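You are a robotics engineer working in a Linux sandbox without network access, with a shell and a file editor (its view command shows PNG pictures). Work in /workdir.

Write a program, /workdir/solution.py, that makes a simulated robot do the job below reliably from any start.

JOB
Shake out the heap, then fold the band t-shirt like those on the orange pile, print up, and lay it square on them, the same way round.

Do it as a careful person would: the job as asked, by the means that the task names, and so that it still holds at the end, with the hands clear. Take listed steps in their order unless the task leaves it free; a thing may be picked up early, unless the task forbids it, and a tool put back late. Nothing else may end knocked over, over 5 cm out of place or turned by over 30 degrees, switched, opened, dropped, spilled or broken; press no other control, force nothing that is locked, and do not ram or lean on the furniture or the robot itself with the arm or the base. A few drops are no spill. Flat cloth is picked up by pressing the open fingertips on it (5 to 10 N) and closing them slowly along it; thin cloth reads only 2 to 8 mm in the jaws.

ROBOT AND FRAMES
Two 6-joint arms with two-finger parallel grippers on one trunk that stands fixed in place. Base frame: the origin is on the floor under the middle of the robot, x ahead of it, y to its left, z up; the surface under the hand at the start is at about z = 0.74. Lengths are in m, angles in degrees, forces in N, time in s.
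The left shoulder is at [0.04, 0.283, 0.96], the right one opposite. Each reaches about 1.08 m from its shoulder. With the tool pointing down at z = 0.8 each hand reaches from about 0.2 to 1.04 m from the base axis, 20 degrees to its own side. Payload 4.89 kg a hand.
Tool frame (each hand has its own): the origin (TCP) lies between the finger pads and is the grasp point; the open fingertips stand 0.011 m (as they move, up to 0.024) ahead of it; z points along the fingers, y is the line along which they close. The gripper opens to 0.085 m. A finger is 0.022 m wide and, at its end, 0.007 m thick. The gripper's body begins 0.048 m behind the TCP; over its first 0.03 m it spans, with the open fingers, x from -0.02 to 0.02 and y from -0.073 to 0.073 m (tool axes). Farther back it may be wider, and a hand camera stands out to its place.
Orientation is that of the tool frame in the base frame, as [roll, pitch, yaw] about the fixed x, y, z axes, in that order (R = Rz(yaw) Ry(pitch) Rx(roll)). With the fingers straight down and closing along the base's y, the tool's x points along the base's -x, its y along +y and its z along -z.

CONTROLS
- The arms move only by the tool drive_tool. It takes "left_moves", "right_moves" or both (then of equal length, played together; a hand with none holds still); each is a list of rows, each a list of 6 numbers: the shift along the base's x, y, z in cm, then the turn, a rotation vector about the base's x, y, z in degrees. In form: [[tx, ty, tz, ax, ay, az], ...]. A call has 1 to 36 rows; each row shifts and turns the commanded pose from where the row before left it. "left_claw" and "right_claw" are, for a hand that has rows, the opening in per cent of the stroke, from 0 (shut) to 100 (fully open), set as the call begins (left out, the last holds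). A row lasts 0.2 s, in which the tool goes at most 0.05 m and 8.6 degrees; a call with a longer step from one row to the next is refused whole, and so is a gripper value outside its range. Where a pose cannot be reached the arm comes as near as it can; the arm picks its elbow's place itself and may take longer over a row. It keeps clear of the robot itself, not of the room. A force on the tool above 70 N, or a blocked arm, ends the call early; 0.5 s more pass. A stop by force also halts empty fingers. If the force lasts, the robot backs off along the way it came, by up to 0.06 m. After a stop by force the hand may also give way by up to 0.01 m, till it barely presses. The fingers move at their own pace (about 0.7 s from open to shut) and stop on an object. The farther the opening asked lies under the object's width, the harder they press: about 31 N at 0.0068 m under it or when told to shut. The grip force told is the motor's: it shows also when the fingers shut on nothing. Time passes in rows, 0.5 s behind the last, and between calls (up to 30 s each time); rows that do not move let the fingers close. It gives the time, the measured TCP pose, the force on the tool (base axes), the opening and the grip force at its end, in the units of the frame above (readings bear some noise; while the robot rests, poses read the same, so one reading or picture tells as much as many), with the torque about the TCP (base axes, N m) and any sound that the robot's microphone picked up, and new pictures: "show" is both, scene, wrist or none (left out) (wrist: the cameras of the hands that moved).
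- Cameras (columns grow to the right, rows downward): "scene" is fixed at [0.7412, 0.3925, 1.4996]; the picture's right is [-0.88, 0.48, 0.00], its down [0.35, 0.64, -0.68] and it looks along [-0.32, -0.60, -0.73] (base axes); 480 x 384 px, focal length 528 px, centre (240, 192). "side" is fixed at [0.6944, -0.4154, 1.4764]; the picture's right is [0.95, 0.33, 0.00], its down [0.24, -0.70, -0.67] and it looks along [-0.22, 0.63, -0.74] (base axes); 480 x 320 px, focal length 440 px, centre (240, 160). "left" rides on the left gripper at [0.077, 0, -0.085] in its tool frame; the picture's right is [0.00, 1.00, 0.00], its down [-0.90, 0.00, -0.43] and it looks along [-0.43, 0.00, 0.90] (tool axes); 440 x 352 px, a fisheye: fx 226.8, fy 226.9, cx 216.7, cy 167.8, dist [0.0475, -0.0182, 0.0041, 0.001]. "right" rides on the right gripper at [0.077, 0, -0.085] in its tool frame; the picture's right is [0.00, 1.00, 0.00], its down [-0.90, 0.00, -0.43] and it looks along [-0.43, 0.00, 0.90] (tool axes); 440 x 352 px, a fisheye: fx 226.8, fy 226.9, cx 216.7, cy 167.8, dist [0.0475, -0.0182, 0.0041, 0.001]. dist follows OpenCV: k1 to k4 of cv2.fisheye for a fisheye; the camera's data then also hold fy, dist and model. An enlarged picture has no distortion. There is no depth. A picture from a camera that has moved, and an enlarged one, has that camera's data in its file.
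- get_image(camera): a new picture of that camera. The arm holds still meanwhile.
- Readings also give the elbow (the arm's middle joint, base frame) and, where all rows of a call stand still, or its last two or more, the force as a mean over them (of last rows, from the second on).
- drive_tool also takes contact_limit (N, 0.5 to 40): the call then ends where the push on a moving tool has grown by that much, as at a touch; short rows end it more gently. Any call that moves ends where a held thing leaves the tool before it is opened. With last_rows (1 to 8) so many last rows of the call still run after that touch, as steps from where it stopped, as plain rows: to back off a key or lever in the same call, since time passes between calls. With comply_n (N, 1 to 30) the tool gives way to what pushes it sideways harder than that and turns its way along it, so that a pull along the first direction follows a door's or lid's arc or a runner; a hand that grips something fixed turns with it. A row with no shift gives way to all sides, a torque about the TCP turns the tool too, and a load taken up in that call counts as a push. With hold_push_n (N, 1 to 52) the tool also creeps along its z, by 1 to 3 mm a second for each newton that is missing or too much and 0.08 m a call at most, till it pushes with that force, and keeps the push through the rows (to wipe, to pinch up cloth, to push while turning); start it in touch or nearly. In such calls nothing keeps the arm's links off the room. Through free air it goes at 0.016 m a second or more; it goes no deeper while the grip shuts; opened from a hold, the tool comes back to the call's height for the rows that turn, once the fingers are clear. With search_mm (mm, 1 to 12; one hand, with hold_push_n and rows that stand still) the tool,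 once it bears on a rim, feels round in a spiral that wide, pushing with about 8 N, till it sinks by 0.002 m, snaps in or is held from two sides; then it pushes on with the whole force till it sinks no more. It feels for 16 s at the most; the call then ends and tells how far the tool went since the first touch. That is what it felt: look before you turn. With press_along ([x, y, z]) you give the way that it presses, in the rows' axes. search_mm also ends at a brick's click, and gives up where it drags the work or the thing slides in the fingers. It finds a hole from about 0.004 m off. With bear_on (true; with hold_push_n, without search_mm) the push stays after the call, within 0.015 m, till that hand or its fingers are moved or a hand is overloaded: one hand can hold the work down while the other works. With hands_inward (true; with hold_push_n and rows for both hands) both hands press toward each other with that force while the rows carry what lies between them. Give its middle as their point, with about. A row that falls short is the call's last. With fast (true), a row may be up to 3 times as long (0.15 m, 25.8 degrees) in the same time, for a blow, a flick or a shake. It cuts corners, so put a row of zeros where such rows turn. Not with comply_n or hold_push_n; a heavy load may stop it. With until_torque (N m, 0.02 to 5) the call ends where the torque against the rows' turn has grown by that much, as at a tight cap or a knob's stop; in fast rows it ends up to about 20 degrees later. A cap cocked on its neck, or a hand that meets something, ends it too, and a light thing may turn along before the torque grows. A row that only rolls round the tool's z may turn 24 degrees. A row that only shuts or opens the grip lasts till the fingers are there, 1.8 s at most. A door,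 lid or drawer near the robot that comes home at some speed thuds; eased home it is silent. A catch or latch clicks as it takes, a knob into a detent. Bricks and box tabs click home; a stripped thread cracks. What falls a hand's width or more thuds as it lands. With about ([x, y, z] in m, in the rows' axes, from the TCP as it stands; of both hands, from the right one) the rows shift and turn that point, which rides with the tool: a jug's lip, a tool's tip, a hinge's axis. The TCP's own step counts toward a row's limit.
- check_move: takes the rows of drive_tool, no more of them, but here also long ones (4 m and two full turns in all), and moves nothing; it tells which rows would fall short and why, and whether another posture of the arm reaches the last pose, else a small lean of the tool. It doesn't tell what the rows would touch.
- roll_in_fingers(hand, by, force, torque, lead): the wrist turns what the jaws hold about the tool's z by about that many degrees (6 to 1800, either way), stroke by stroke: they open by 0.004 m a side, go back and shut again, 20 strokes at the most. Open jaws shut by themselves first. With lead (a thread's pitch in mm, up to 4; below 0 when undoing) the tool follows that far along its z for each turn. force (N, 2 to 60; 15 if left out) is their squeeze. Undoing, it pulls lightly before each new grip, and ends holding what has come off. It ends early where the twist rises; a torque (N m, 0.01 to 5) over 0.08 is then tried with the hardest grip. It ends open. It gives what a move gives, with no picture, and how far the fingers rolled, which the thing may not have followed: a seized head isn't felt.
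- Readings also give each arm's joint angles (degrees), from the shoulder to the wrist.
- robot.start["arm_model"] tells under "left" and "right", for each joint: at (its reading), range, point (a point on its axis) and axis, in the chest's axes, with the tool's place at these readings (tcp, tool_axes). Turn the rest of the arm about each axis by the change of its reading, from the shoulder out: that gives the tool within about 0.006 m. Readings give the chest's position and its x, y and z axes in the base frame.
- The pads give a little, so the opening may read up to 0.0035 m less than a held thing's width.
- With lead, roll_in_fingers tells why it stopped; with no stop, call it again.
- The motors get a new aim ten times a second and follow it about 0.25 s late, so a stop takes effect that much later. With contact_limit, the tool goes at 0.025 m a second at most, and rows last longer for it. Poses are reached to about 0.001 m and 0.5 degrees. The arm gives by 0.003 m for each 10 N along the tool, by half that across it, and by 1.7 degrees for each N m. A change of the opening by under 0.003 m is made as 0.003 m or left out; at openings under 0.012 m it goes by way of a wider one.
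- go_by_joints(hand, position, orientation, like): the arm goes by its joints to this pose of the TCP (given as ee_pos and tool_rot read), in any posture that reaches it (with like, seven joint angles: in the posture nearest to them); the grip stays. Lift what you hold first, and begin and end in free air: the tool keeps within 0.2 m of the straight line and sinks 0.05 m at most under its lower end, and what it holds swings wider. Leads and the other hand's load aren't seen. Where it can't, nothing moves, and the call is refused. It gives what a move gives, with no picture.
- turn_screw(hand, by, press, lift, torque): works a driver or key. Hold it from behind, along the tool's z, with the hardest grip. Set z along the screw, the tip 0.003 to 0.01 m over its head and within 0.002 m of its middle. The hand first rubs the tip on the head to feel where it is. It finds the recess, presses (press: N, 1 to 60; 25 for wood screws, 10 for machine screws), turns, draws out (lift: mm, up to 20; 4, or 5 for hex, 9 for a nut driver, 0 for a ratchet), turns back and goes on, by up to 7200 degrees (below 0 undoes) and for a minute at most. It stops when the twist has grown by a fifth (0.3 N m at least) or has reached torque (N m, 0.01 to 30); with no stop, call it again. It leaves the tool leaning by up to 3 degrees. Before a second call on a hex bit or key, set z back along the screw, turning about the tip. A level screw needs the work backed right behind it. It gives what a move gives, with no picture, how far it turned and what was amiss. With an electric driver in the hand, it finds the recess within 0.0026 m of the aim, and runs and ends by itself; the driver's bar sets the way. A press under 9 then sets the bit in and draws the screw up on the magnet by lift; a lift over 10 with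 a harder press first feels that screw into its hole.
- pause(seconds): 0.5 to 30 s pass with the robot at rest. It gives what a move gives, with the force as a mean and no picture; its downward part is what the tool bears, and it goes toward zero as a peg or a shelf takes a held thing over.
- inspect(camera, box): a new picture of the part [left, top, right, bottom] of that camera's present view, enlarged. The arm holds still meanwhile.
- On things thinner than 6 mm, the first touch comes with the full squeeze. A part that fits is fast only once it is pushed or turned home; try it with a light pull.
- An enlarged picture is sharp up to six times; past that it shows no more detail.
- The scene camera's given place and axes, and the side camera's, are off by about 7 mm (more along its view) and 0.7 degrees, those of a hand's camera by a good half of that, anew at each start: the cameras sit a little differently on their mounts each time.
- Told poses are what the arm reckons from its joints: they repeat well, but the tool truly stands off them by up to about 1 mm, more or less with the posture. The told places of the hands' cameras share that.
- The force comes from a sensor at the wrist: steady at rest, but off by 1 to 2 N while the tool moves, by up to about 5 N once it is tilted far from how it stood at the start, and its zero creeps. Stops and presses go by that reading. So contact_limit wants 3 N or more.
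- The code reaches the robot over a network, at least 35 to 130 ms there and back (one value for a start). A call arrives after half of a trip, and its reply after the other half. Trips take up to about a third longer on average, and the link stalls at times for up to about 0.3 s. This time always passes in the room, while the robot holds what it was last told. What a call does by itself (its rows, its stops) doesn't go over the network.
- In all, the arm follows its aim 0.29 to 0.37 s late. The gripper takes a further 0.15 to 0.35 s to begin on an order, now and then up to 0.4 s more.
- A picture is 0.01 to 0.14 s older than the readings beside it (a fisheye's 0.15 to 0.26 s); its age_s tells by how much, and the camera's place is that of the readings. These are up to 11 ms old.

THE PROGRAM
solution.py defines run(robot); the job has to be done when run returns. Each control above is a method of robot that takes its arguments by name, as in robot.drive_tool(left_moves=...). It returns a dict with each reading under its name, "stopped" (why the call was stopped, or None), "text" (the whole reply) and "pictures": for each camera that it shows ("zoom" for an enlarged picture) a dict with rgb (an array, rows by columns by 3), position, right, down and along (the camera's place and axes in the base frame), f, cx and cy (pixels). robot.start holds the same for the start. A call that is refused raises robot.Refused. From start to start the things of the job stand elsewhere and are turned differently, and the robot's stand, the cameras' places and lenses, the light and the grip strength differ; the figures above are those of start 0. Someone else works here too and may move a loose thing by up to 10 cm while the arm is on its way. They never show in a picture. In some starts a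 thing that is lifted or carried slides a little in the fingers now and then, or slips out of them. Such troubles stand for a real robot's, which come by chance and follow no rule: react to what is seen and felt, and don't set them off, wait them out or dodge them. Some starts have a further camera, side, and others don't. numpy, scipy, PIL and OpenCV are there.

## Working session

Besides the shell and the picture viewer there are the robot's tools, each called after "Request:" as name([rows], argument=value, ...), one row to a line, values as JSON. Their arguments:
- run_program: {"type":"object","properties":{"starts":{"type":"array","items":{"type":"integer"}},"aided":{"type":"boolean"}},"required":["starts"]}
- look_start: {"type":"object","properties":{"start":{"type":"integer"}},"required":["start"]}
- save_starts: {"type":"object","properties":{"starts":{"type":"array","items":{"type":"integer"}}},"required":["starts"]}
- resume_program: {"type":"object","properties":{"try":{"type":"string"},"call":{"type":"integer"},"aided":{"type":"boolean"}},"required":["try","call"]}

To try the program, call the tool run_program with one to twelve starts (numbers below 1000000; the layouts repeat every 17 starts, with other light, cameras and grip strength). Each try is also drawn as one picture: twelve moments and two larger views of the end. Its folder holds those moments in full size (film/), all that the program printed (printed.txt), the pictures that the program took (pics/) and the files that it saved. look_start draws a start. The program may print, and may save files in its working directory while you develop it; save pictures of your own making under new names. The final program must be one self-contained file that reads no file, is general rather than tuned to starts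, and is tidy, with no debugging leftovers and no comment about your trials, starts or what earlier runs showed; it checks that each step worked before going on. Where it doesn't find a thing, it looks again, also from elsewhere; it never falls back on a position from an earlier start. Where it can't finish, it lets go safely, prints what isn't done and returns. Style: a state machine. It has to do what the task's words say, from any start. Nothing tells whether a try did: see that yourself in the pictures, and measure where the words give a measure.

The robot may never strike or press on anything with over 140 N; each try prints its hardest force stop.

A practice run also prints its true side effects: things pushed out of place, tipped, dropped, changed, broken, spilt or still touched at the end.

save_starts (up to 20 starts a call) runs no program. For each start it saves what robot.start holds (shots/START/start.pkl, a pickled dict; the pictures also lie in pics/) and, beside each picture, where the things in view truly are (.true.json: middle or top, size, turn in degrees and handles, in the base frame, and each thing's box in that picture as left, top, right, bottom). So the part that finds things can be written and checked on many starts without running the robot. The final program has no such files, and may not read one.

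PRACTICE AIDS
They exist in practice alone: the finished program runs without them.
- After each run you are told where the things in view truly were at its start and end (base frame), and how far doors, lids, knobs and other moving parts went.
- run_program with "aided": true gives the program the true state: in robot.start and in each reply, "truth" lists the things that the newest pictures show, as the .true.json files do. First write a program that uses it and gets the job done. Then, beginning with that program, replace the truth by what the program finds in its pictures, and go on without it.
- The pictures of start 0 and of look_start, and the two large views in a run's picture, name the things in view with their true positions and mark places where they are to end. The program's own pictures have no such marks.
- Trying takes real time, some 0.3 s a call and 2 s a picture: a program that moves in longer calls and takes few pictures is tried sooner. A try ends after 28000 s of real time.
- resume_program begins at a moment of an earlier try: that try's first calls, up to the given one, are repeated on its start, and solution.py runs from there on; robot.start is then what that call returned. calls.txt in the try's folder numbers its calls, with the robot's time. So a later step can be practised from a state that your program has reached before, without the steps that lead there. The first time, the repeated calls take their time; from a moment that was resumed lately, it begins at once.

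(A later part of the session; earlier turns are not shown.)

```bash
cd /workdir; grep -h -E "\* (laid|skew)" runs/019_*/log.txt runs/020_*/log.txt | head -70; python dev/len.py 019 020 2>&1 | tail -30
```

```text
   * laid over [0.002 0.003] label [-0.018  0.003] 4.3
   * skew -0.005 0.263
   * laid over [-0.01 -0.  ] label [-0.004  0.006] 2.0
   * laid over [0.007 0.017] label [ 0.012 -0.01 ] -0.3
   * skew -0.003 0.288
   * laid over [0.002 0.013] label [ 0.019 -0.006] -1.7
   * laid over [0.013 0.048] label [-0.011 -0.035] -6.5
   * skew -0.037 0.277
   * laid over [0.009 0.034] label [-0.006 -0.014] -6.5
   * skew -0.029 0.277
   * laid over [-0.     0.018] label [-0.002  0.013] -8.0
   * skew -0.012 0.277
   * laid over [0.001 0.014] label [0.006 0.022] -5.4
   * laid over [0.013 0.016] label [-0.002  0.001] 2.4
   * skew -0.001 0.289
   * laid over [0.001 0.014] label [ 0.009 -0.   ] 0.5
   * laid over [0.013 0.011] label [-0.003 -0.006] 6.2
   * skew 0.008 0.271
   * laid over [0.001 0.008] label [ 0.006 -0.007] 5.2
   * laid over [0.015 0.007] label [-0.004  0.008] 2.1
   * skew -0.013 0.255
   * laid over [0.001 0.007] label [0.014 0.01 ] -0.3
   * laid over [0.01  0.029] label [-0.02  -0.014] -3.4
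   * skew -0.021 0.28
   * laid over [0.01 0.02] label [-0.016 -0.003] -2.5
   * skew -0.014 0.28
   * laid over [-0.011  0.013] label [0.006 0.002] -1.2
   * laid over [-0.001  0.019] label [-0.012  0.008] -2.6
   * skew -0.015 0.277
   * laid over [-0.006  0.015] label [0.001 0.012] 1.0
   * laid over [0.013 0.004] label [-0.016 -0.007] 0.0
   * skew -0.01 0.251
   * laid over [-0.007  0.002] label [0.004 0.001] -0.9
   * laid over [0.012 0.032] label [-0.019 -0.033] -4.0
   * skew -0.008 0.306
   * laid over [-0.005  0.016] label [-0.006 -0.035] -4.4
   * laid over [0.012 0.006] label [-0.013  0.008] -3.2
   * skew -0.006 0.259
   * laid over [-0.006  0.004] label [0.007 0.005] -2.3
   * laid over [0.001 0.022] label [-0.011 -0.001] 0.0
   * skew -0.016 0.273
   * laid over [-0.006  0.018] label [-0.002  0.004] -1.3
   * skew False 0.287
   * laid over [0.014 0.021] label [-0.003 -0.015] 2.2
   * skew -0.015 0.27
   * laid over [-0.001  0.01 ] label [ 0.012 -0.004] 1.7
   * laid over [0.013 0.008] label [-0.008  0.003] 2.8
   * skew 0.012 0.259
   * laid over [-0.004  0.005] label [0.004 0.008] -0.1
   * laid over [0.002 0.014] label [-0.022  0.002] -0.6
   * skew -0.012 0.269
   * laid over [-0.012  0.008] label [-0.006 -0.001] -0.0
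   * laid over [0.019 0.004] label [-0.025  0.017] 1.8
   * skew -0.005 0.263
   * laid over [-0.006  0.002] label [-0.     0.021] -2.3
   * laid over [0.011 0.04 ] label [-0.004  0.011] 4.0
   * skew -0.027 0.26
   * laid over [0.01  0.041] label [-0.004  0.03 ] 2.1
   * skew -0.028 0.26
   * laid over [0.003 0.043] label [-0.002  0.046] 4.3
   * skew -0.029 0.26
   * laid over [0.006 0.036] label [0.002 0.057] 6.7
   * laid over [0.005 0.015] label [-0.003  0.008] 2.5
   * skew -0.015 0.269
   * laid over [-0.003  0.007] label [0.005 0.009] 0.9
   * laid over [0.008 0.029] label [-0.002 -0.019] 0.0
   * skew -0.017 0.292
   * laid over [0.009 0.028] label [ 0.001 -0.013] -1.6
   * skew -0.014 0.292
   * laid over [-0.001  0.016] label [ 0.016 -0.007] -0.3
019_start17  shift 0.08 neck0  -14,  -2 mid   -3 strip ['0.656', '0.275', '0.875'] | hem moved  -27,   2 | crease  -401 lat   16 w  265 skew   -5 neck  -718,  -3 L  317 cam 0.331 0.273 lab 0.136 0.006
019_start20  shift 0.21 neck0   -6,  -6 mid   -7 strip ['0.681', '0.279', '0.948'] | hem moved    4,  -2 | crease  -382 lat   -7 w  282 skew    7 neck  -729,  -3 L  347 cam 0.36 0.297 lab 0.166 -0.004
019_start22  shift 0.23 neck0  -19,   3 mid   -3 strip ['0.673', '0.275', '0.928'] | hem moved  -19, -27 | crease  -400 lat  -31 w  283 skew   24 neck  -725,   1 L  325 cam 0.345 0.292 lab 0.151 -0.011
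019_start23  shift 0.28 neck0   -6, -11 mid   -8 strip ['0.672', '0.283', '0.931'] | hem moved   -9,  10 | crease  -394 lat    2 w  280 skew   11 neck  -745,  -5 L  351 cam 0.367 0.291 lab 0.166 0.001
019_start25  shift 0.07 neck0  -16,  -6 mid   -6 strip ['0.661', '0.271', '0.926'] | hem moved   -9, -15 | crease  -400 lat    2 w  273 skew   -5 neck  -735,  -8 L  335 cam 0.353 0.285 lab 0.159 -0.003
019_start27  shift 0.02 neck0  -11,   1 mid    4 strip ['0.67', '0.265', '0.92'] | hem moved  -21, -27 | crease  -409 lat   -3 w  256 skew    9 neck  -734,  -6 L  326 cam 0.349 0.273 lab 0.16 0.008
019_start33  shift 0.32 neck0  -18,  -8 mid    2 strip ['0.663', '0.283', '0.905'] | hem moved  -29, -35 | crease  -410 lat  -17 w  280 skew   15 neck  -724,  -9 L  314 cam 0.333 0.303 lab 0.148 0.003
019_start35  shift 0.17 neck0  -19, -16 mid  -13 strip ['0.685', '0.293', '0.883'] | hem moved  -24,  -8 | crease  -405 lat   -2 w  291 skew   -6 neck  -730, -23 L  325 cam 0.36 0.304 lab 0.151 0.014
020_start1   shift 0.21 neck0  -17,   1 mid    1 strip ['0.679', '0.261', '0.928'] | hem moved  -17, -33 | crease  -396 lat  -23 w  256 skew   13 neck  -725, -11 L  328 cam 0.352 0.272 lab 0.153 -0.001
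020_start16  shift 0.31 neck0  -19,   0 mid  -11 strip ['0.672', '0.279', '0.924'] | hem moved   -7, -47 | crease  -399 lat  -21 w  273 skew  -24 neck  -722,   3 L  323 cam 0.35 0.308 lab 0.153 -0.022
020_start17  shift 0.06 neck0  -18,  -9 mid    6 strip ['0.662', '0.257', '0.909'] | hem moved  -10,   9 | crease  -397 lat   18 w  257 skew   -4 neck  -724,  -5 L  327 cam 0.342 0.27 lab 0.156 0.016
020_start18  shift 0.20 neck0  -13, -11 mid   -2 strip ['0.683', '0.273', '0.915'] | hem moved  -14, -19 | crease  -390 lat  -13 w  269 skew    8 neck  -723, -14 L  333 cam 0.358 0.286 lab 0.152 0.003
020_start24  shift 0.02 neck0  -17,   4 mid    3 strip ['0.669', '0.284', '0.916'] | hem moved   -9,  -6 | crease  -398 lat    1 w  282 skew   -3 neck  -727,  -3 L  329 cam 0.351 0.293 lab 0.163 -0.001
020_start26  shift 0.15 neck0  -11,  -3 mid    1 strip ['0.674', '0.265', '0.919'] | hem moved  -16,  -5 | crease  -391 lat   15 w  254 skew    5 neck  -726,   8 L  336 cam 0.353 0.27 lab 0.156 0.004
020_start33  shift 0.29 neck0  -22,  -1 mid    1 strip ['0.668', '0.267', '0.92'] | hem moved  -31, -19 | crease  -405 lat   -9 w  270 skew    5 neck  -721,  -2 L  315 cam 0.332 0.29 lab 0.145 0.006
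020_start35  shift 0.20 neck0  -13, -16 mid   -0 strip ['0.679', '0.271', '0.929'] | hem moved  -12, -10 | crease  -392 lat    1 w  262 skew   -5 neck  -716,  -9 L  324 cam 0.355 0.27 lab 0.153 0.017
020_start50  shift 0.35 neck0   -4,   3 mid   -3 strip ['0.662', '0.286', '0.861'] | hem moved  -36,  46 | crease  -407 lat   38 w  289 skew   -3 neck  -727,   8 L  320 cam 0.351 0.315 lab 0.152 0.018
020_start52  shift 0.21 neck0  -19, -11 mid  -10 strip ['0.677', '0.277', '0.909'] | hem moved   -1,  -8 | crease  -384 lat    2 w  266 skew   -6 neck  -719, -11 L  334 cam 0.354 0.281 lab 0.153 0.014
020_start67  shift 0.32 neck0   -9,   5 mid   -4 strip ['0.665', '0.285', '0.912'] | hem moved  -31, -22 | crease  -402 lat   -0 w  281 skew   -8 neck  -728,   5 L  326 cam 0.346 0.307 lab 0.154 -0.008
[-1.44139812e+01 -2.68481266e+00  3.28128617e+02  3.49578947e-01
  1.94736842e-01  6.71105263e-01] [5.14222883e+00 5.11707324e+00 9.35583261e+00 9.44410587e-03
 1.01999403e-01 8.01245568e-03]
[[ 1.   -0.05  0.47  0.44  0.16 -0.04]
 [-0.05  1.   -0.33 -0.49 -0.34 -0.35]
 [ 0.47 -0.33  1.    0.8  -0.13  0.41]
 [ 0.44 -0.49  0.8   1.   -0.01  0.67]
 [ 0.16 -0.34 -0.13 -0.01  1.    0.1 ]
 [-0.04 -0.35  0.41  0.67  0.1   1.  ]]
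```

```bash
cd /workdir; for d in runs/019_* runs/020_*; do echo $d; grep -h -E "\* (pack|assess|flat|diag|TROUBLE)" $d/log.txt | cut -c1-150; done | head -220
```

```text
runs/019_start1
   * diag 1 0.0039 True 114.0 [-0.557  0.264]
   * assess 69.3 0.686 0.495 0.671 False
   * flat 0.0134 70.5 [0.302 0.368]
   * TROUBLE lift the cloth is not in the fingers
   * assess 82.6 0.637 0.356 0.821 False
   * flat 0.0148 74.5 [0.338 0.519]
runs/019_start16
   * diag 1 0.0104 False 159.5 [-0.469  0.243]
   * diag 1 0.0102 True -143.5 [-0.19   0.365]
runs/019_start17
   * diag 1 0.0036 True 136.5 [-0.513  0.243]
   * assess 91.2 0.657 0.5 0.702 False
   * flat 0.0125 90.5 [0.333 0.331]
   * assess 91.8 0.656 0.275 0.875 False
   * assess -84.8 0.337 0.276 0.914 True
   * pack -83.5 0.331 0.273 0.904 [0.136 0.006]
   * pack -83.9 0.327 0.273 0.91 [0.142 0.004]
runs/019_start18
   * diag 1 0.0037 True 115.0 [-0.559  0.288]
   * assess 69.7 0.697 0.493 0.678 False
   * flat 0.0116 71.0 [0.316 0.377]
   * assess 68.2 0.679 0.302 0.87 False
   * diag 1 0.0129 False -53.0 [ 0.173 -0.162]
runs/019_start20
   * diag 1 0.0044 True 137.5 [-0.574  0.271]
   * assess 91.2 0.693 0.507 0.743 False
   * flat 0.0039 91.0 [0.294 0.364]
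   * assess 90.0 0.681 0.279 0.948 False
   * assess -90.0 0.369 0.3 0.935 True
   * pack -90.1 0.36 0.297 0.932 [ 0.166 -0.004]
   * pack -90.1 0.357 0.297 0.933 [ 0.168 -0.006]
runs/019_start22
   * diag 1 0.0031 True 135.0 [-0.578  0.263]
   * assess 90.0 0.672 0.51 0.734 False
   * flat 0.0069 94.0 [0.285 0.383]
   * assess 90.7 0.673 0.275 0.928 False
   * assess -94.1 0.35 0.298 0.922 True
   * pack -94.7 0.345 0.292 0.917 [ 0.151 -0.011]
   * pack -93.9 0.337 0.29 0.924 [ 0.152 -0.013]
runs/019_start23
   * diag 1 0.0038 True 137.0 [-0.567  0.261]
   * assess 90.9 0.674 0.5 0.732 False
   * flat 0.0071 93.5 [0.287 0.371]
   * assess 91.1 0.672 0.283 0.931 False
   * assess -87.1 0.373 0.297 0.922 True
   * pack -87.4 0.367 0.291 0.921 [0.166 0.001]
   * pack -87.4 0.364 0.294 0.922 [ 0.171 -0.001]
runs/019_start25
   * diag 1 0.0032 True 136.5 [-0.519  0.232]
   * assess 91.8 0.66 0.502 0.732 False
   * flat 0.0094 93.0 [0.302 0.358]
   * assess 91.7 0.661 0.271 0.926 False
   * assess -86.0 0.359 0.291 0.9 True
   * pack -86.1 0.353 0.285 0.899 [ 0.159 -0.003]
   * pack -86.0 0.351 0.286 0.913 [ 0.165 -0.006]
runs/019_start27
   * diag 1 0.0034 True 138.5 [-0.55  0.26]
   * assess 91.6 0.685 0.499 0.713 False
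   * flat 0.0075 95.0 [0.3   0.368]
   * assess 91.8 0.67 0.265 0.92 False
   * assess -87.4 0.359 0.277 0.906 True
   * pack -88.1 0.349 0.273 0.908 [0.16  0.008]
   * pack -88.6 0.35 0.273 0.908 [0.167 0.006]
runs/019_start33
   * diag 1 0.0059 True 143.5 [-0.552  0.259]
   * assess 97.9 0.671 0.495 0.717 False
   * flat 0.0076 100.5 [0.301 0.381]
   * assess 96.8 0.663 0.283 0.905 False
   * assess -84.3 0.339 0.31 0.909 True
   * pack -87.1 0.333 0.303 0.909 [0.148 0.003]
   * pack -86.6 0.328 0.299 0.903 [0.148 0.005]
runs/019_start35
   * diag 1 0.0046 True 115.0 [-0.565  0.293]
   * assess 67.5 0.695 0.49 0.685 False
   * flat 0.0109 72.5 [0.299 0.4  ]
   * assess 68.1 0.685 0.293 0.883 False
   * assess -111.8 0.368 0.31 0.874 True
   * pack -109.8 0.36 0.304 0.875 [0.151 0.014]
   * pack -110.6 0.35 0.312 0.849 [0.156 0.014]
runs/019_start50
   * diag 1 0.004 True 154.5 [-0.518  0.263]
   * assess 99.1 0.661 0.498 0.697 False
   * flat 0.0108 106.0 [0.279 0.367]
   * assess 98.1 0.655 0.288 0.897 False
   * TROUBLE fold_length a move ended early
   * assess 98.4 0.51 0.29 0.884 False
   * diag 1 0.0112 False 6.0 [-0.016 -0.148]
runs/020_start1
   * diag 1 0.0032 True 116.0 [-0.559  0.27 ]
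   * assess 69.2 0.688 0.499 0.723 False
   * flat 0.0049 70.5 [0.308 0.376]
   * assess 69.3 0.679 0.261 0.928 False
   * assess -112.5 0.358 0.277 0.876 True
   * pack -113.8 0.352 0.272 0.874 [ 0.153 -0.001]
   * pack -114.4 0.348 0.276 0.879 [0.156 0.001]
runs/020_start16
   * diag 1 0.0035 False 143.5 [-0.52   0.261]
   * assess 95.9 0.679 0.517 0.753 False
   * flat 0.0052 95.5 [0.296 0.353]
   * assess 95.0 0.672 0.279 0.924 False
   * assess -82.9 0.356 0.314 0.885 True
   * pack -83.3 0.35 0.308 0.884 [ 0.153 -0.022]
   * pack -81.7 0.345 0.308 0.894 [ 0.156 -0.022]
runs/020_start17
   * diag 1 0.0033 True 136.0 [-0.538  0.254]
   * assess 91.2 0.672 0.483 0.703 False
   * flat 0.0094 93.5 [0.326 0.368]
   * assess 90.7 0.662 0.257 0.909 False
   * assess -85.9 0.348 0.275 0.915 True
   * pack -85.7 0.342 0.27 0.912 [0.156 0.016]
   * pack -85.9 0.337 0.268 0.917 [0.159 0.014]
runs/020_start18
   * diag 1 0.0037 True 114.5 [-0.561  0.274]
   * assess 68.3 0.691 0.494 0.716 False
   * flat 0.0052 70.5 [0.313 0.372]
   * assess 68.4 0.683 0.273 0.915 False
   * assess -112.9 0.364 0.292 0.897 True
   * pack -113.5 0.358 0.286 0.898 [0.152 0.003]
   * pack -114.3 0.351 0.29 0.887 [0.154 0.005]
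runs/020_start21
   * diag 1 0.0037 True 137.0 [-0.56   0.265]
   * assess 92.1 0.68 0.498 0.707 False
   * flat 0.0061 96.0 [0.293 0.366]
   * assess 91.5 0.672 0.277 0.921 False
   * TROUBLE fold_length the cloth is not in the fingers
   * assess -79.1 0.345 0.295 0.875 True
   * pack -78.3 0.337 0.289 0.881 [0.101 0.01 ]
   * pack -78.3 0.333 0.288 0.884 [0.102 0.009]
runs/020_start24
   * diag 1 0.0051 True 138.5 [-0.57   0.287]
   * assess 90.9 0.68 0.503 0.724 False
   * flat 0.0067 94.5 [0.299 0.382]
   * assess 91.4 0.669 0.284 0.916 False
   * assess -88.8 0.361 0.297 0.892 True
   * pack -90.9 0.351 0.293 0.894 [ 0.163 -0.001]
   * pack -90.2 0.349 0.293 0.898 [ 0.167 -0.003]
runs/020_start26
   * diag 1 0.0044 True 137.5 [-0.55   0.255]
   * assess 91.9 0.686 0.503 0.716 False
   * flat 0.0056 95.0 [0.297 0.365]
   * assess 91.7 0.674 0.265 0.919 False
   * assess -86.2 0.359 0.274 0.927 True
   * pack -86.8 0.353 0.27 0.921 [0.156 0.004]
   * pack -86.9 0.351 0.27 0.923 [0.159 0.003]
runs/020_start33
   * diag 1 0.0048 True 146.0 [-0.548  0.267]
   * assess 99.0 0.669 0.499 0.723 False
   * flat 0.0077 103.5 [0.289 0.383]
   * assess 98.9 0.668 0.267 0.92 False
   * assess -82.9 0.337 0.296 0.915 True
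   * pack -82.4 0.332 0.29 0.913 [0.145 0.006]
   * pack -81.9 0.328 0.284 0.906 [0.146 0.008]
runs/020_start35
   * diag 1 0.0032 True 115.0 [-0.557  0.296]
   * assess 69.5 0.689 0.491 0.699 False
   * flat 0.0055 74.0 [0.293 0.372]
   * assess 69.2 0.679 0.271 0.929 False
   * assess -109.7 0.363 0.275 0.908 True
   * pack -109.5 0.355 0.27 0.91 [0.153 0.017]
   * pack -110.5 0.347 0.275 0.879 [0.156 0.018]
runs/020_start50
   * diag 1 0.0037 True 140.5 [-0.519  0.219]
   * assess 98.6 0.664 0.497 0.716 False
   * flat 0.0111 102.0 [0.298 0.363]
   * assess 98.3 0.662 0.286 0.861 False
   * assess -79.7 0.357 0.322 0.813 True
   * pack -76.9 0.351 0.315 0.813 [0.152 0.018]
   * pack -76.3 0.352 0.313 0.817 [0.159 0.019]
runs/020_start52
   * diag 1 0.0057 True 114.5 [-0.557  0.273]
   * assess 67.6 0.693 0.496 0.702 False
   * flat 0.0052 70.0 [0.319 0.372]
   * assess 65.7 0.677 0.277 0.909 False
   * assess -110.0 0.36 0.287 0.92 True
   * pack -110.8 0.354 0.281 0.919 [0.153 0.014]
   * pack -111.8 0.346 0.281 0.915 [0.154 0.016]
runs/020_start67
   * diag 1 0.0069 True 144.5 [-0.565  0.283]
   * assess 98.9 0.672 0.507 0.701 False
   * flat 0.0102 106.0 [0.261 0.378]
   * assess 99.7 0.665 0.285 0.912 False
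   * assess -80.3 0.35 0.313 0.893 True
   * pack -82.2 0.346 0.307 0.886 [ 0.154 -0.008]
   * pack -81.3 0.348 0.309 0.902 [ 0.16  -0.006]
```

```bash
cd /workdir; cat dev/pin.py; python dev/pin.py fold_length 018 019 020 | cut -c1-220
```

```text
import sys,re,glob
tag=sys.argv[1]
for run in sys.argv[2:]:
  for f in sorted(glob.glob(f'runs/{run}_start*/log.txt'),key=lambda f:int(re.search(r'start(\d+)',f)[1])):
    o=f[5:-8].ljust(12); on=False
    for l in open(f):
        if re.match(r'\[\d+\] '+tag+r'\S*pinch/claws|\[\d+\] '+tag+' n',l):
            on=True; o+=' | '+re.search(r'\(\+([\d.]+)',l)[1]+' '+' '.join('%s F%4.1f op%4.1f ff%4.1f'%(h,float(F),float(op)*1000,float(ff)) for h,F,op,ff in re.findall(r'\| ([lr]) \[.*?\] F\[.*?, .*?, (.*?)\] op (\S+) ff (\S+)',l))
        if on and l.startswith('   * pack'): o+=l[9:].rstrip(); break
        if on and ('TROUBLE' in l or 'release' in l) and tag!='fold_length': break
    print(o[:230])
018_start0   | 5.7 l F 9.5 op 2.7 ff11.3 r F 3.6 op 4.8 ff 9.1 | 5.9 l F 1.4 op 2.1 ff 9.2 r F-1.5 op 4.0 ff 6.6 -88.2 0.354 0.283 0.922 [ 0.157 -0.006]
018_start2   | 2.4 l F 7.5 op 4.0 ff25.5 r F 6.8 op 4.0 ff25.5 | 6.3 l F 0.5 op 4.0 ff25.7 r F 0.4 op 4.0 ff25.9 -93.4 0.351 0.278 0.922 [ 0.157 -0.   ]
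018_start3   | 2.8 l F 9.2 op 3.2 ff19.5 r F 6.2 op 3.6 ff19.5 | 5.6 l F 1.9 op 2.8 ff20.0 r F 1.5 op 3.6 ff19.4 -88.4 0.357 0.268 0.903 [ 0.159 -0.011]
018_start4   | 5.7 l F 6.0 op 3.3 ff 7.0 r F 7.9 op 3.7 ff23.9 | 1.3 l F 2.0 op13.7 ff 0.0 | 5.7 l F 2.1 op 3.7 ff 2.2 | 5.4 l F-0.6 op 1.9 ff23.7 r F 2.3 op 3.7 ff24.0 -87.2 0.358 0.293 0.92 [0.16  0.003]
018_start5   | 3.4 l F 8.6 op 2.5 ff25.0 r F 7.1 op 3.2 ff25.2 | 5.9 l F 0.3 op 2.5 ff24.8 r F 0.2 op 3.2 ff24.8 -89.3 0.339 0.303 0.887 [ 0.153 -0.004]
018_start6   | 5.7 l F 6.9 op 1.2 ff 0.6 r F 4.2 op 3.6 ff24.3 | 1.3 l F 2.8 op14.0 ff 0.1 | 1.6 l F 2.1 op 0.0 ff19.2 | 3.4 l F 8.5 op 3.2 ff23.8 | 5.8 l F-0.8 op 2.8 ff23.9 r F 1.0 op 3.6 ff23.7 -84.4 0.351 0.29 0.902 
018_start10  | 5.7 l F10.5 op 0.0 ff 4.2 r F 3.8 op 3.2 ff34.1 | 3.7 l F14.2 op 2.9 ff34.1 | 5.2 l F 0.4 op 2.5 ff33.6 r F 0.0 op 3.2 ff33.8 -90.1 0.36 0.288 0.895 [0.17  0.004]
018_start11  | 5.6 l F12.6 op 7.1 ff12.0 r F 6.2 op 4.0 ff 7.0 | 1.3 r F 3.2 op14.7 ff 0.1 | 5.7 r F 3.3 op 3.6 ff 9.1 | 5.5 l F 1.4 op 4.4 ff35.8 r F 1.3 op 3.6 ff 9.7 -87.3 0.359 0.273 0.902 [0.165 0.005]
018_start12  | 2.9 l F 7.7 op 4.2 ff20.6 r F 5.6 op 4.6 ff20.9 | 5.1 l F 0.5 op 3.4 ff20.9 r F 0.2 op 4.2 ff21.1 -86.5 0.347 0.286 0.901 [0.157 0.01 ]
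018_start13  | 5.7 l F 8.6 op 3.9 ff15.2 r F 4.8 op 3.1 ff41.3 | 4.9 l F 1.8 op 3.1 ff11.8 r F 1.0 op 3.1 ff41.3 -88.2 0.361 0.289 0.915 [0.168 0.001]
018_start15  | 5.7 l F 8.3 op 6.5 ff 9.1 r F 5.7 op 2.7 ff20.8 | 6.2 l F 0.0 op 3.6 ff21.1 r F 2.0 op 2.7 ff21.4 -94.5 0.355 0.295 0.916 [ 0.164 -0.004]
018_start16 
019_start1  
019_start16 
019_start17  | 5.8 l F10.5 op 1.9 ff12.2 r F 7.1 op 4.0 ff15.5 | 5.9 l F-1.0 op 1.6 ff11.7 r F 0.5 op 3.6 ff15.1 -83.5 0.331 0.273 0.904 [0.136 0.006]
019_start18 
019_start20  | 5.6 l F 7.4 op 2.3 ff11.7 r F 7.2 op 5.3 ff 4.8 | 1.1 r F 3.4 op14.1 ff 0.1 | 1.5 r F 3.2 op 2.7 ff40.5 | 6.5 l F 0.4 op 2.3 ff12.1 r F 1.3 op 2.7 ff40.5 -90.1 0.36 0.297 0.932 [ 0.166 -0.004]
019_start22  | 2.1 l F 8.5 op 6.0 ff23.0 r F 5.5 op 3.2 ff35.9 | 6.7 l F 1.6 op 5.5 ff21.4 r F-0.5 op 3.2 ff35.7 -94.7 0.345 0.292 0.917 [ 0.151 -0.011]
019_start23  | 5.8 l F 7.2 op 3.2 ff11.7 r F 5.5 op 4.0 ff31.8 | 6.1 l F 0.8 op 2.9 ff 9.9 r F 1.0 op 4.0 ff31.8 -87.4 0.367 0.291 0.921 [0.166 0.001]
019_start25  | 5.8 l F 8.5 op 3.6 ff16.2 r F 5.8 op 3.2 ff41.1 | 5.5 l F 0.2 op 3.6 ff16.6 r F 1.5 op 3.2 ff40.4 -86.1 0.353 0.285 0.899 [ 0.159 -0.003]
019_start27  | 2.5 l F 9.6 op 4.1 ff43.6 r F 7.5 op 3.1 ff43.4 | 5.2 l F 0.8 op 3.7 ff43.5 r F 2.4 op 3.1 ff43.6 -88.1 0.349 0.273 0.908 [0.16  0.008]
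019_start33  | 1.9 l F 8.2 op 2.7 ff40.6 r F 4.9 op 2.7 ff40.9 | 6.1 l F 0.7 op 2.7 ff40.7 r F-0.8 op 2.7 ff40.9 -87.1 0.333 0.303 0.909 [0.148 0.003]
019_start35  | 5.8 l F 3.1 op 4.0 ff25.4 r F10.8 op 5.1 ff 7.3 | 2.3 r F 2.2 op14.1 ff 0.1 | 2.0 r F 1.9 op 2.9 ff25.6 | 5.7 l F 1.4 op 4.0 ff25.7 r F 1.1 op 2.9 ff25.9 -109.8 0.36 0.304 0.875 [0.151 0.014]
019_start50  | 2.7 l F 4.9 op 4.3 ff27.6 r F 6.1 op 3.2 ff27.8 | 3.8 l F-2.0 op 4.0 ff27.9 r F-0.5 op 2.9 ff27.2
020_start1   | 2.2 l F 3.7 op 3.2 ff27.5 r F 7.8 op 2.9 ff27.5 | 5.9 l F 0.6 op 3.2 ff27.4 r F 1.4 op 2.3 ff27.9 -113.8 0.352 0.272 0.874 [ 0.153 -0.001]
020_start16  | 5.6 l F 5.6 op 0.0 ff 1.9 r F 6.9 op 2.3 ff34.1 | 5.7 l F 6.7 op 3.1 ff 6.8 | 1.2 l F 3.2 op14.8 ff 0.0 | 1.9 l F 2.9 op 2.1 ff33.3 | 6.9 l F-0.6 op 2.1 ff33.9 r F 1.4 op 2.3 ff33.6 -83.3 0.35 0.308 0.884 
020_start17  | 5.7 l F11.3 op 2.9 ff16.5 r F 6.1 op 4.0 ff44.6 | 6.1 l F-0.8 op 2.9 ff15.6 r F-0.4 op 4.0 ff44.7 -85.7 0.342 0.27 0.912 [0.156 0.016]
020_start18  | 5.8 l F 6.2 op 3.2 ff38.9 r F 4.9 op 3.5 ff 8.2 | 6.6 l F 2.4 op 3.2 ff38.6 r F 0.2 op 3.5 ff 7.0 -113.5 0.358 0.286 0.898 [0.152 0.003]
020_start21  | 5.8 l F 8.5 op 1.3 ff10.4 r F 7.0 op 4.0 ff11.5 | 4.6 l F 0.3 op 0.0 ff 0.1 r F-0.2 op 4.0 ff 9.8 -78.3 0.337 0.289 0.881 [0.101 0.01 ]
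020_start24  | 2.9 l F 9.1 op 4.0 ff24.7 r F 3.4 op 3.5 ff24.6 | 5.1 l F 0.9 op 3.5 ff24.5 r F-0.5 op 3.5 ff25.0 -90.9 0.351 0.293 0.894 [ 0.163 -0.001]
020_start26  | 5.8 l F11.5 op 4.3 ff 4.0 r F 4.9 op 4.0 ff23.0 | 2.2 l F 1.1 op14.4 ff 0.1 | 1.4 l F 0.5 op 1.2 ff22.9 | 5.6 l F-0.5 op 0.8 ff23.1 r F 0.0 op 3.6 ff23.0 -86.8 0.353 0.27 0.921 [0.156 0.004]
020_start33  | 1.8 l F 7.9 op 2.7 ff40.8 r F 4.4 op 2.7 ff40.8 | 6.0 l F 1.2 op 2.7 ff40.8 r F-0.2 op 2.7 ff41.0 -82.4 0.332 0.29 0.913 [0.145 0.006]
020_start35  | 6.8 l F 2.2 op 3.6 ff25.4 r F 8.8 op 3.2 ff 3.9 | 1.3 r F 2.8 op14.1 ff 0.1 | 1.5 r F 2.8 op 1.5 ff25.6 | 5.7 l F 1.2 op 3.6 ff26.2 r F 0.0 op 0.8 ff25.5 -109.5 0.355 0.27 0.91 [0.153 0.017]
020_start50  | 5.8 l F 9.9 op 4.9 ff 5.8 r F 5.0 op 4.9 ff27.7 | 2.2 l F 1.1 op14.4 ff 0.1 | 5.9 l F 1.5 op 6.5 ff 3.6 | 6.7 l F-1.0 op 2.0 ff27.9 r F 0.5 op 4.9 ff28.3 -76.9 0.351 0.315 0.813 [0.152 0.018]
020_start52  | 5.7 l F 1.9 op 3.2 ff39.7 r F 8.3 op 3.2 ff18.6 | 6.0 l F 0.0 op 3.2 ff39.8 r F 0.1 op 2.4 ff15.9 -110.8 0.354 0.281 0.919 [0.153 0.014]
020_start67  | 5.8 l F 8.3 op 2.5 ff 7.4 r F 6.4 op 3.2 ff44.1 | 1.8 l F 2.2 op14.1 ff 0.0 | 1.7 l F 2.4 op 1.5 ff44.2 | 6.0 l F-0.5 op 1.5 ff43.3 r F 1.1 op 3.2 ff43.8 -82.2 0.346 0.307 0.886 [ 0.154 -0.008]
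```

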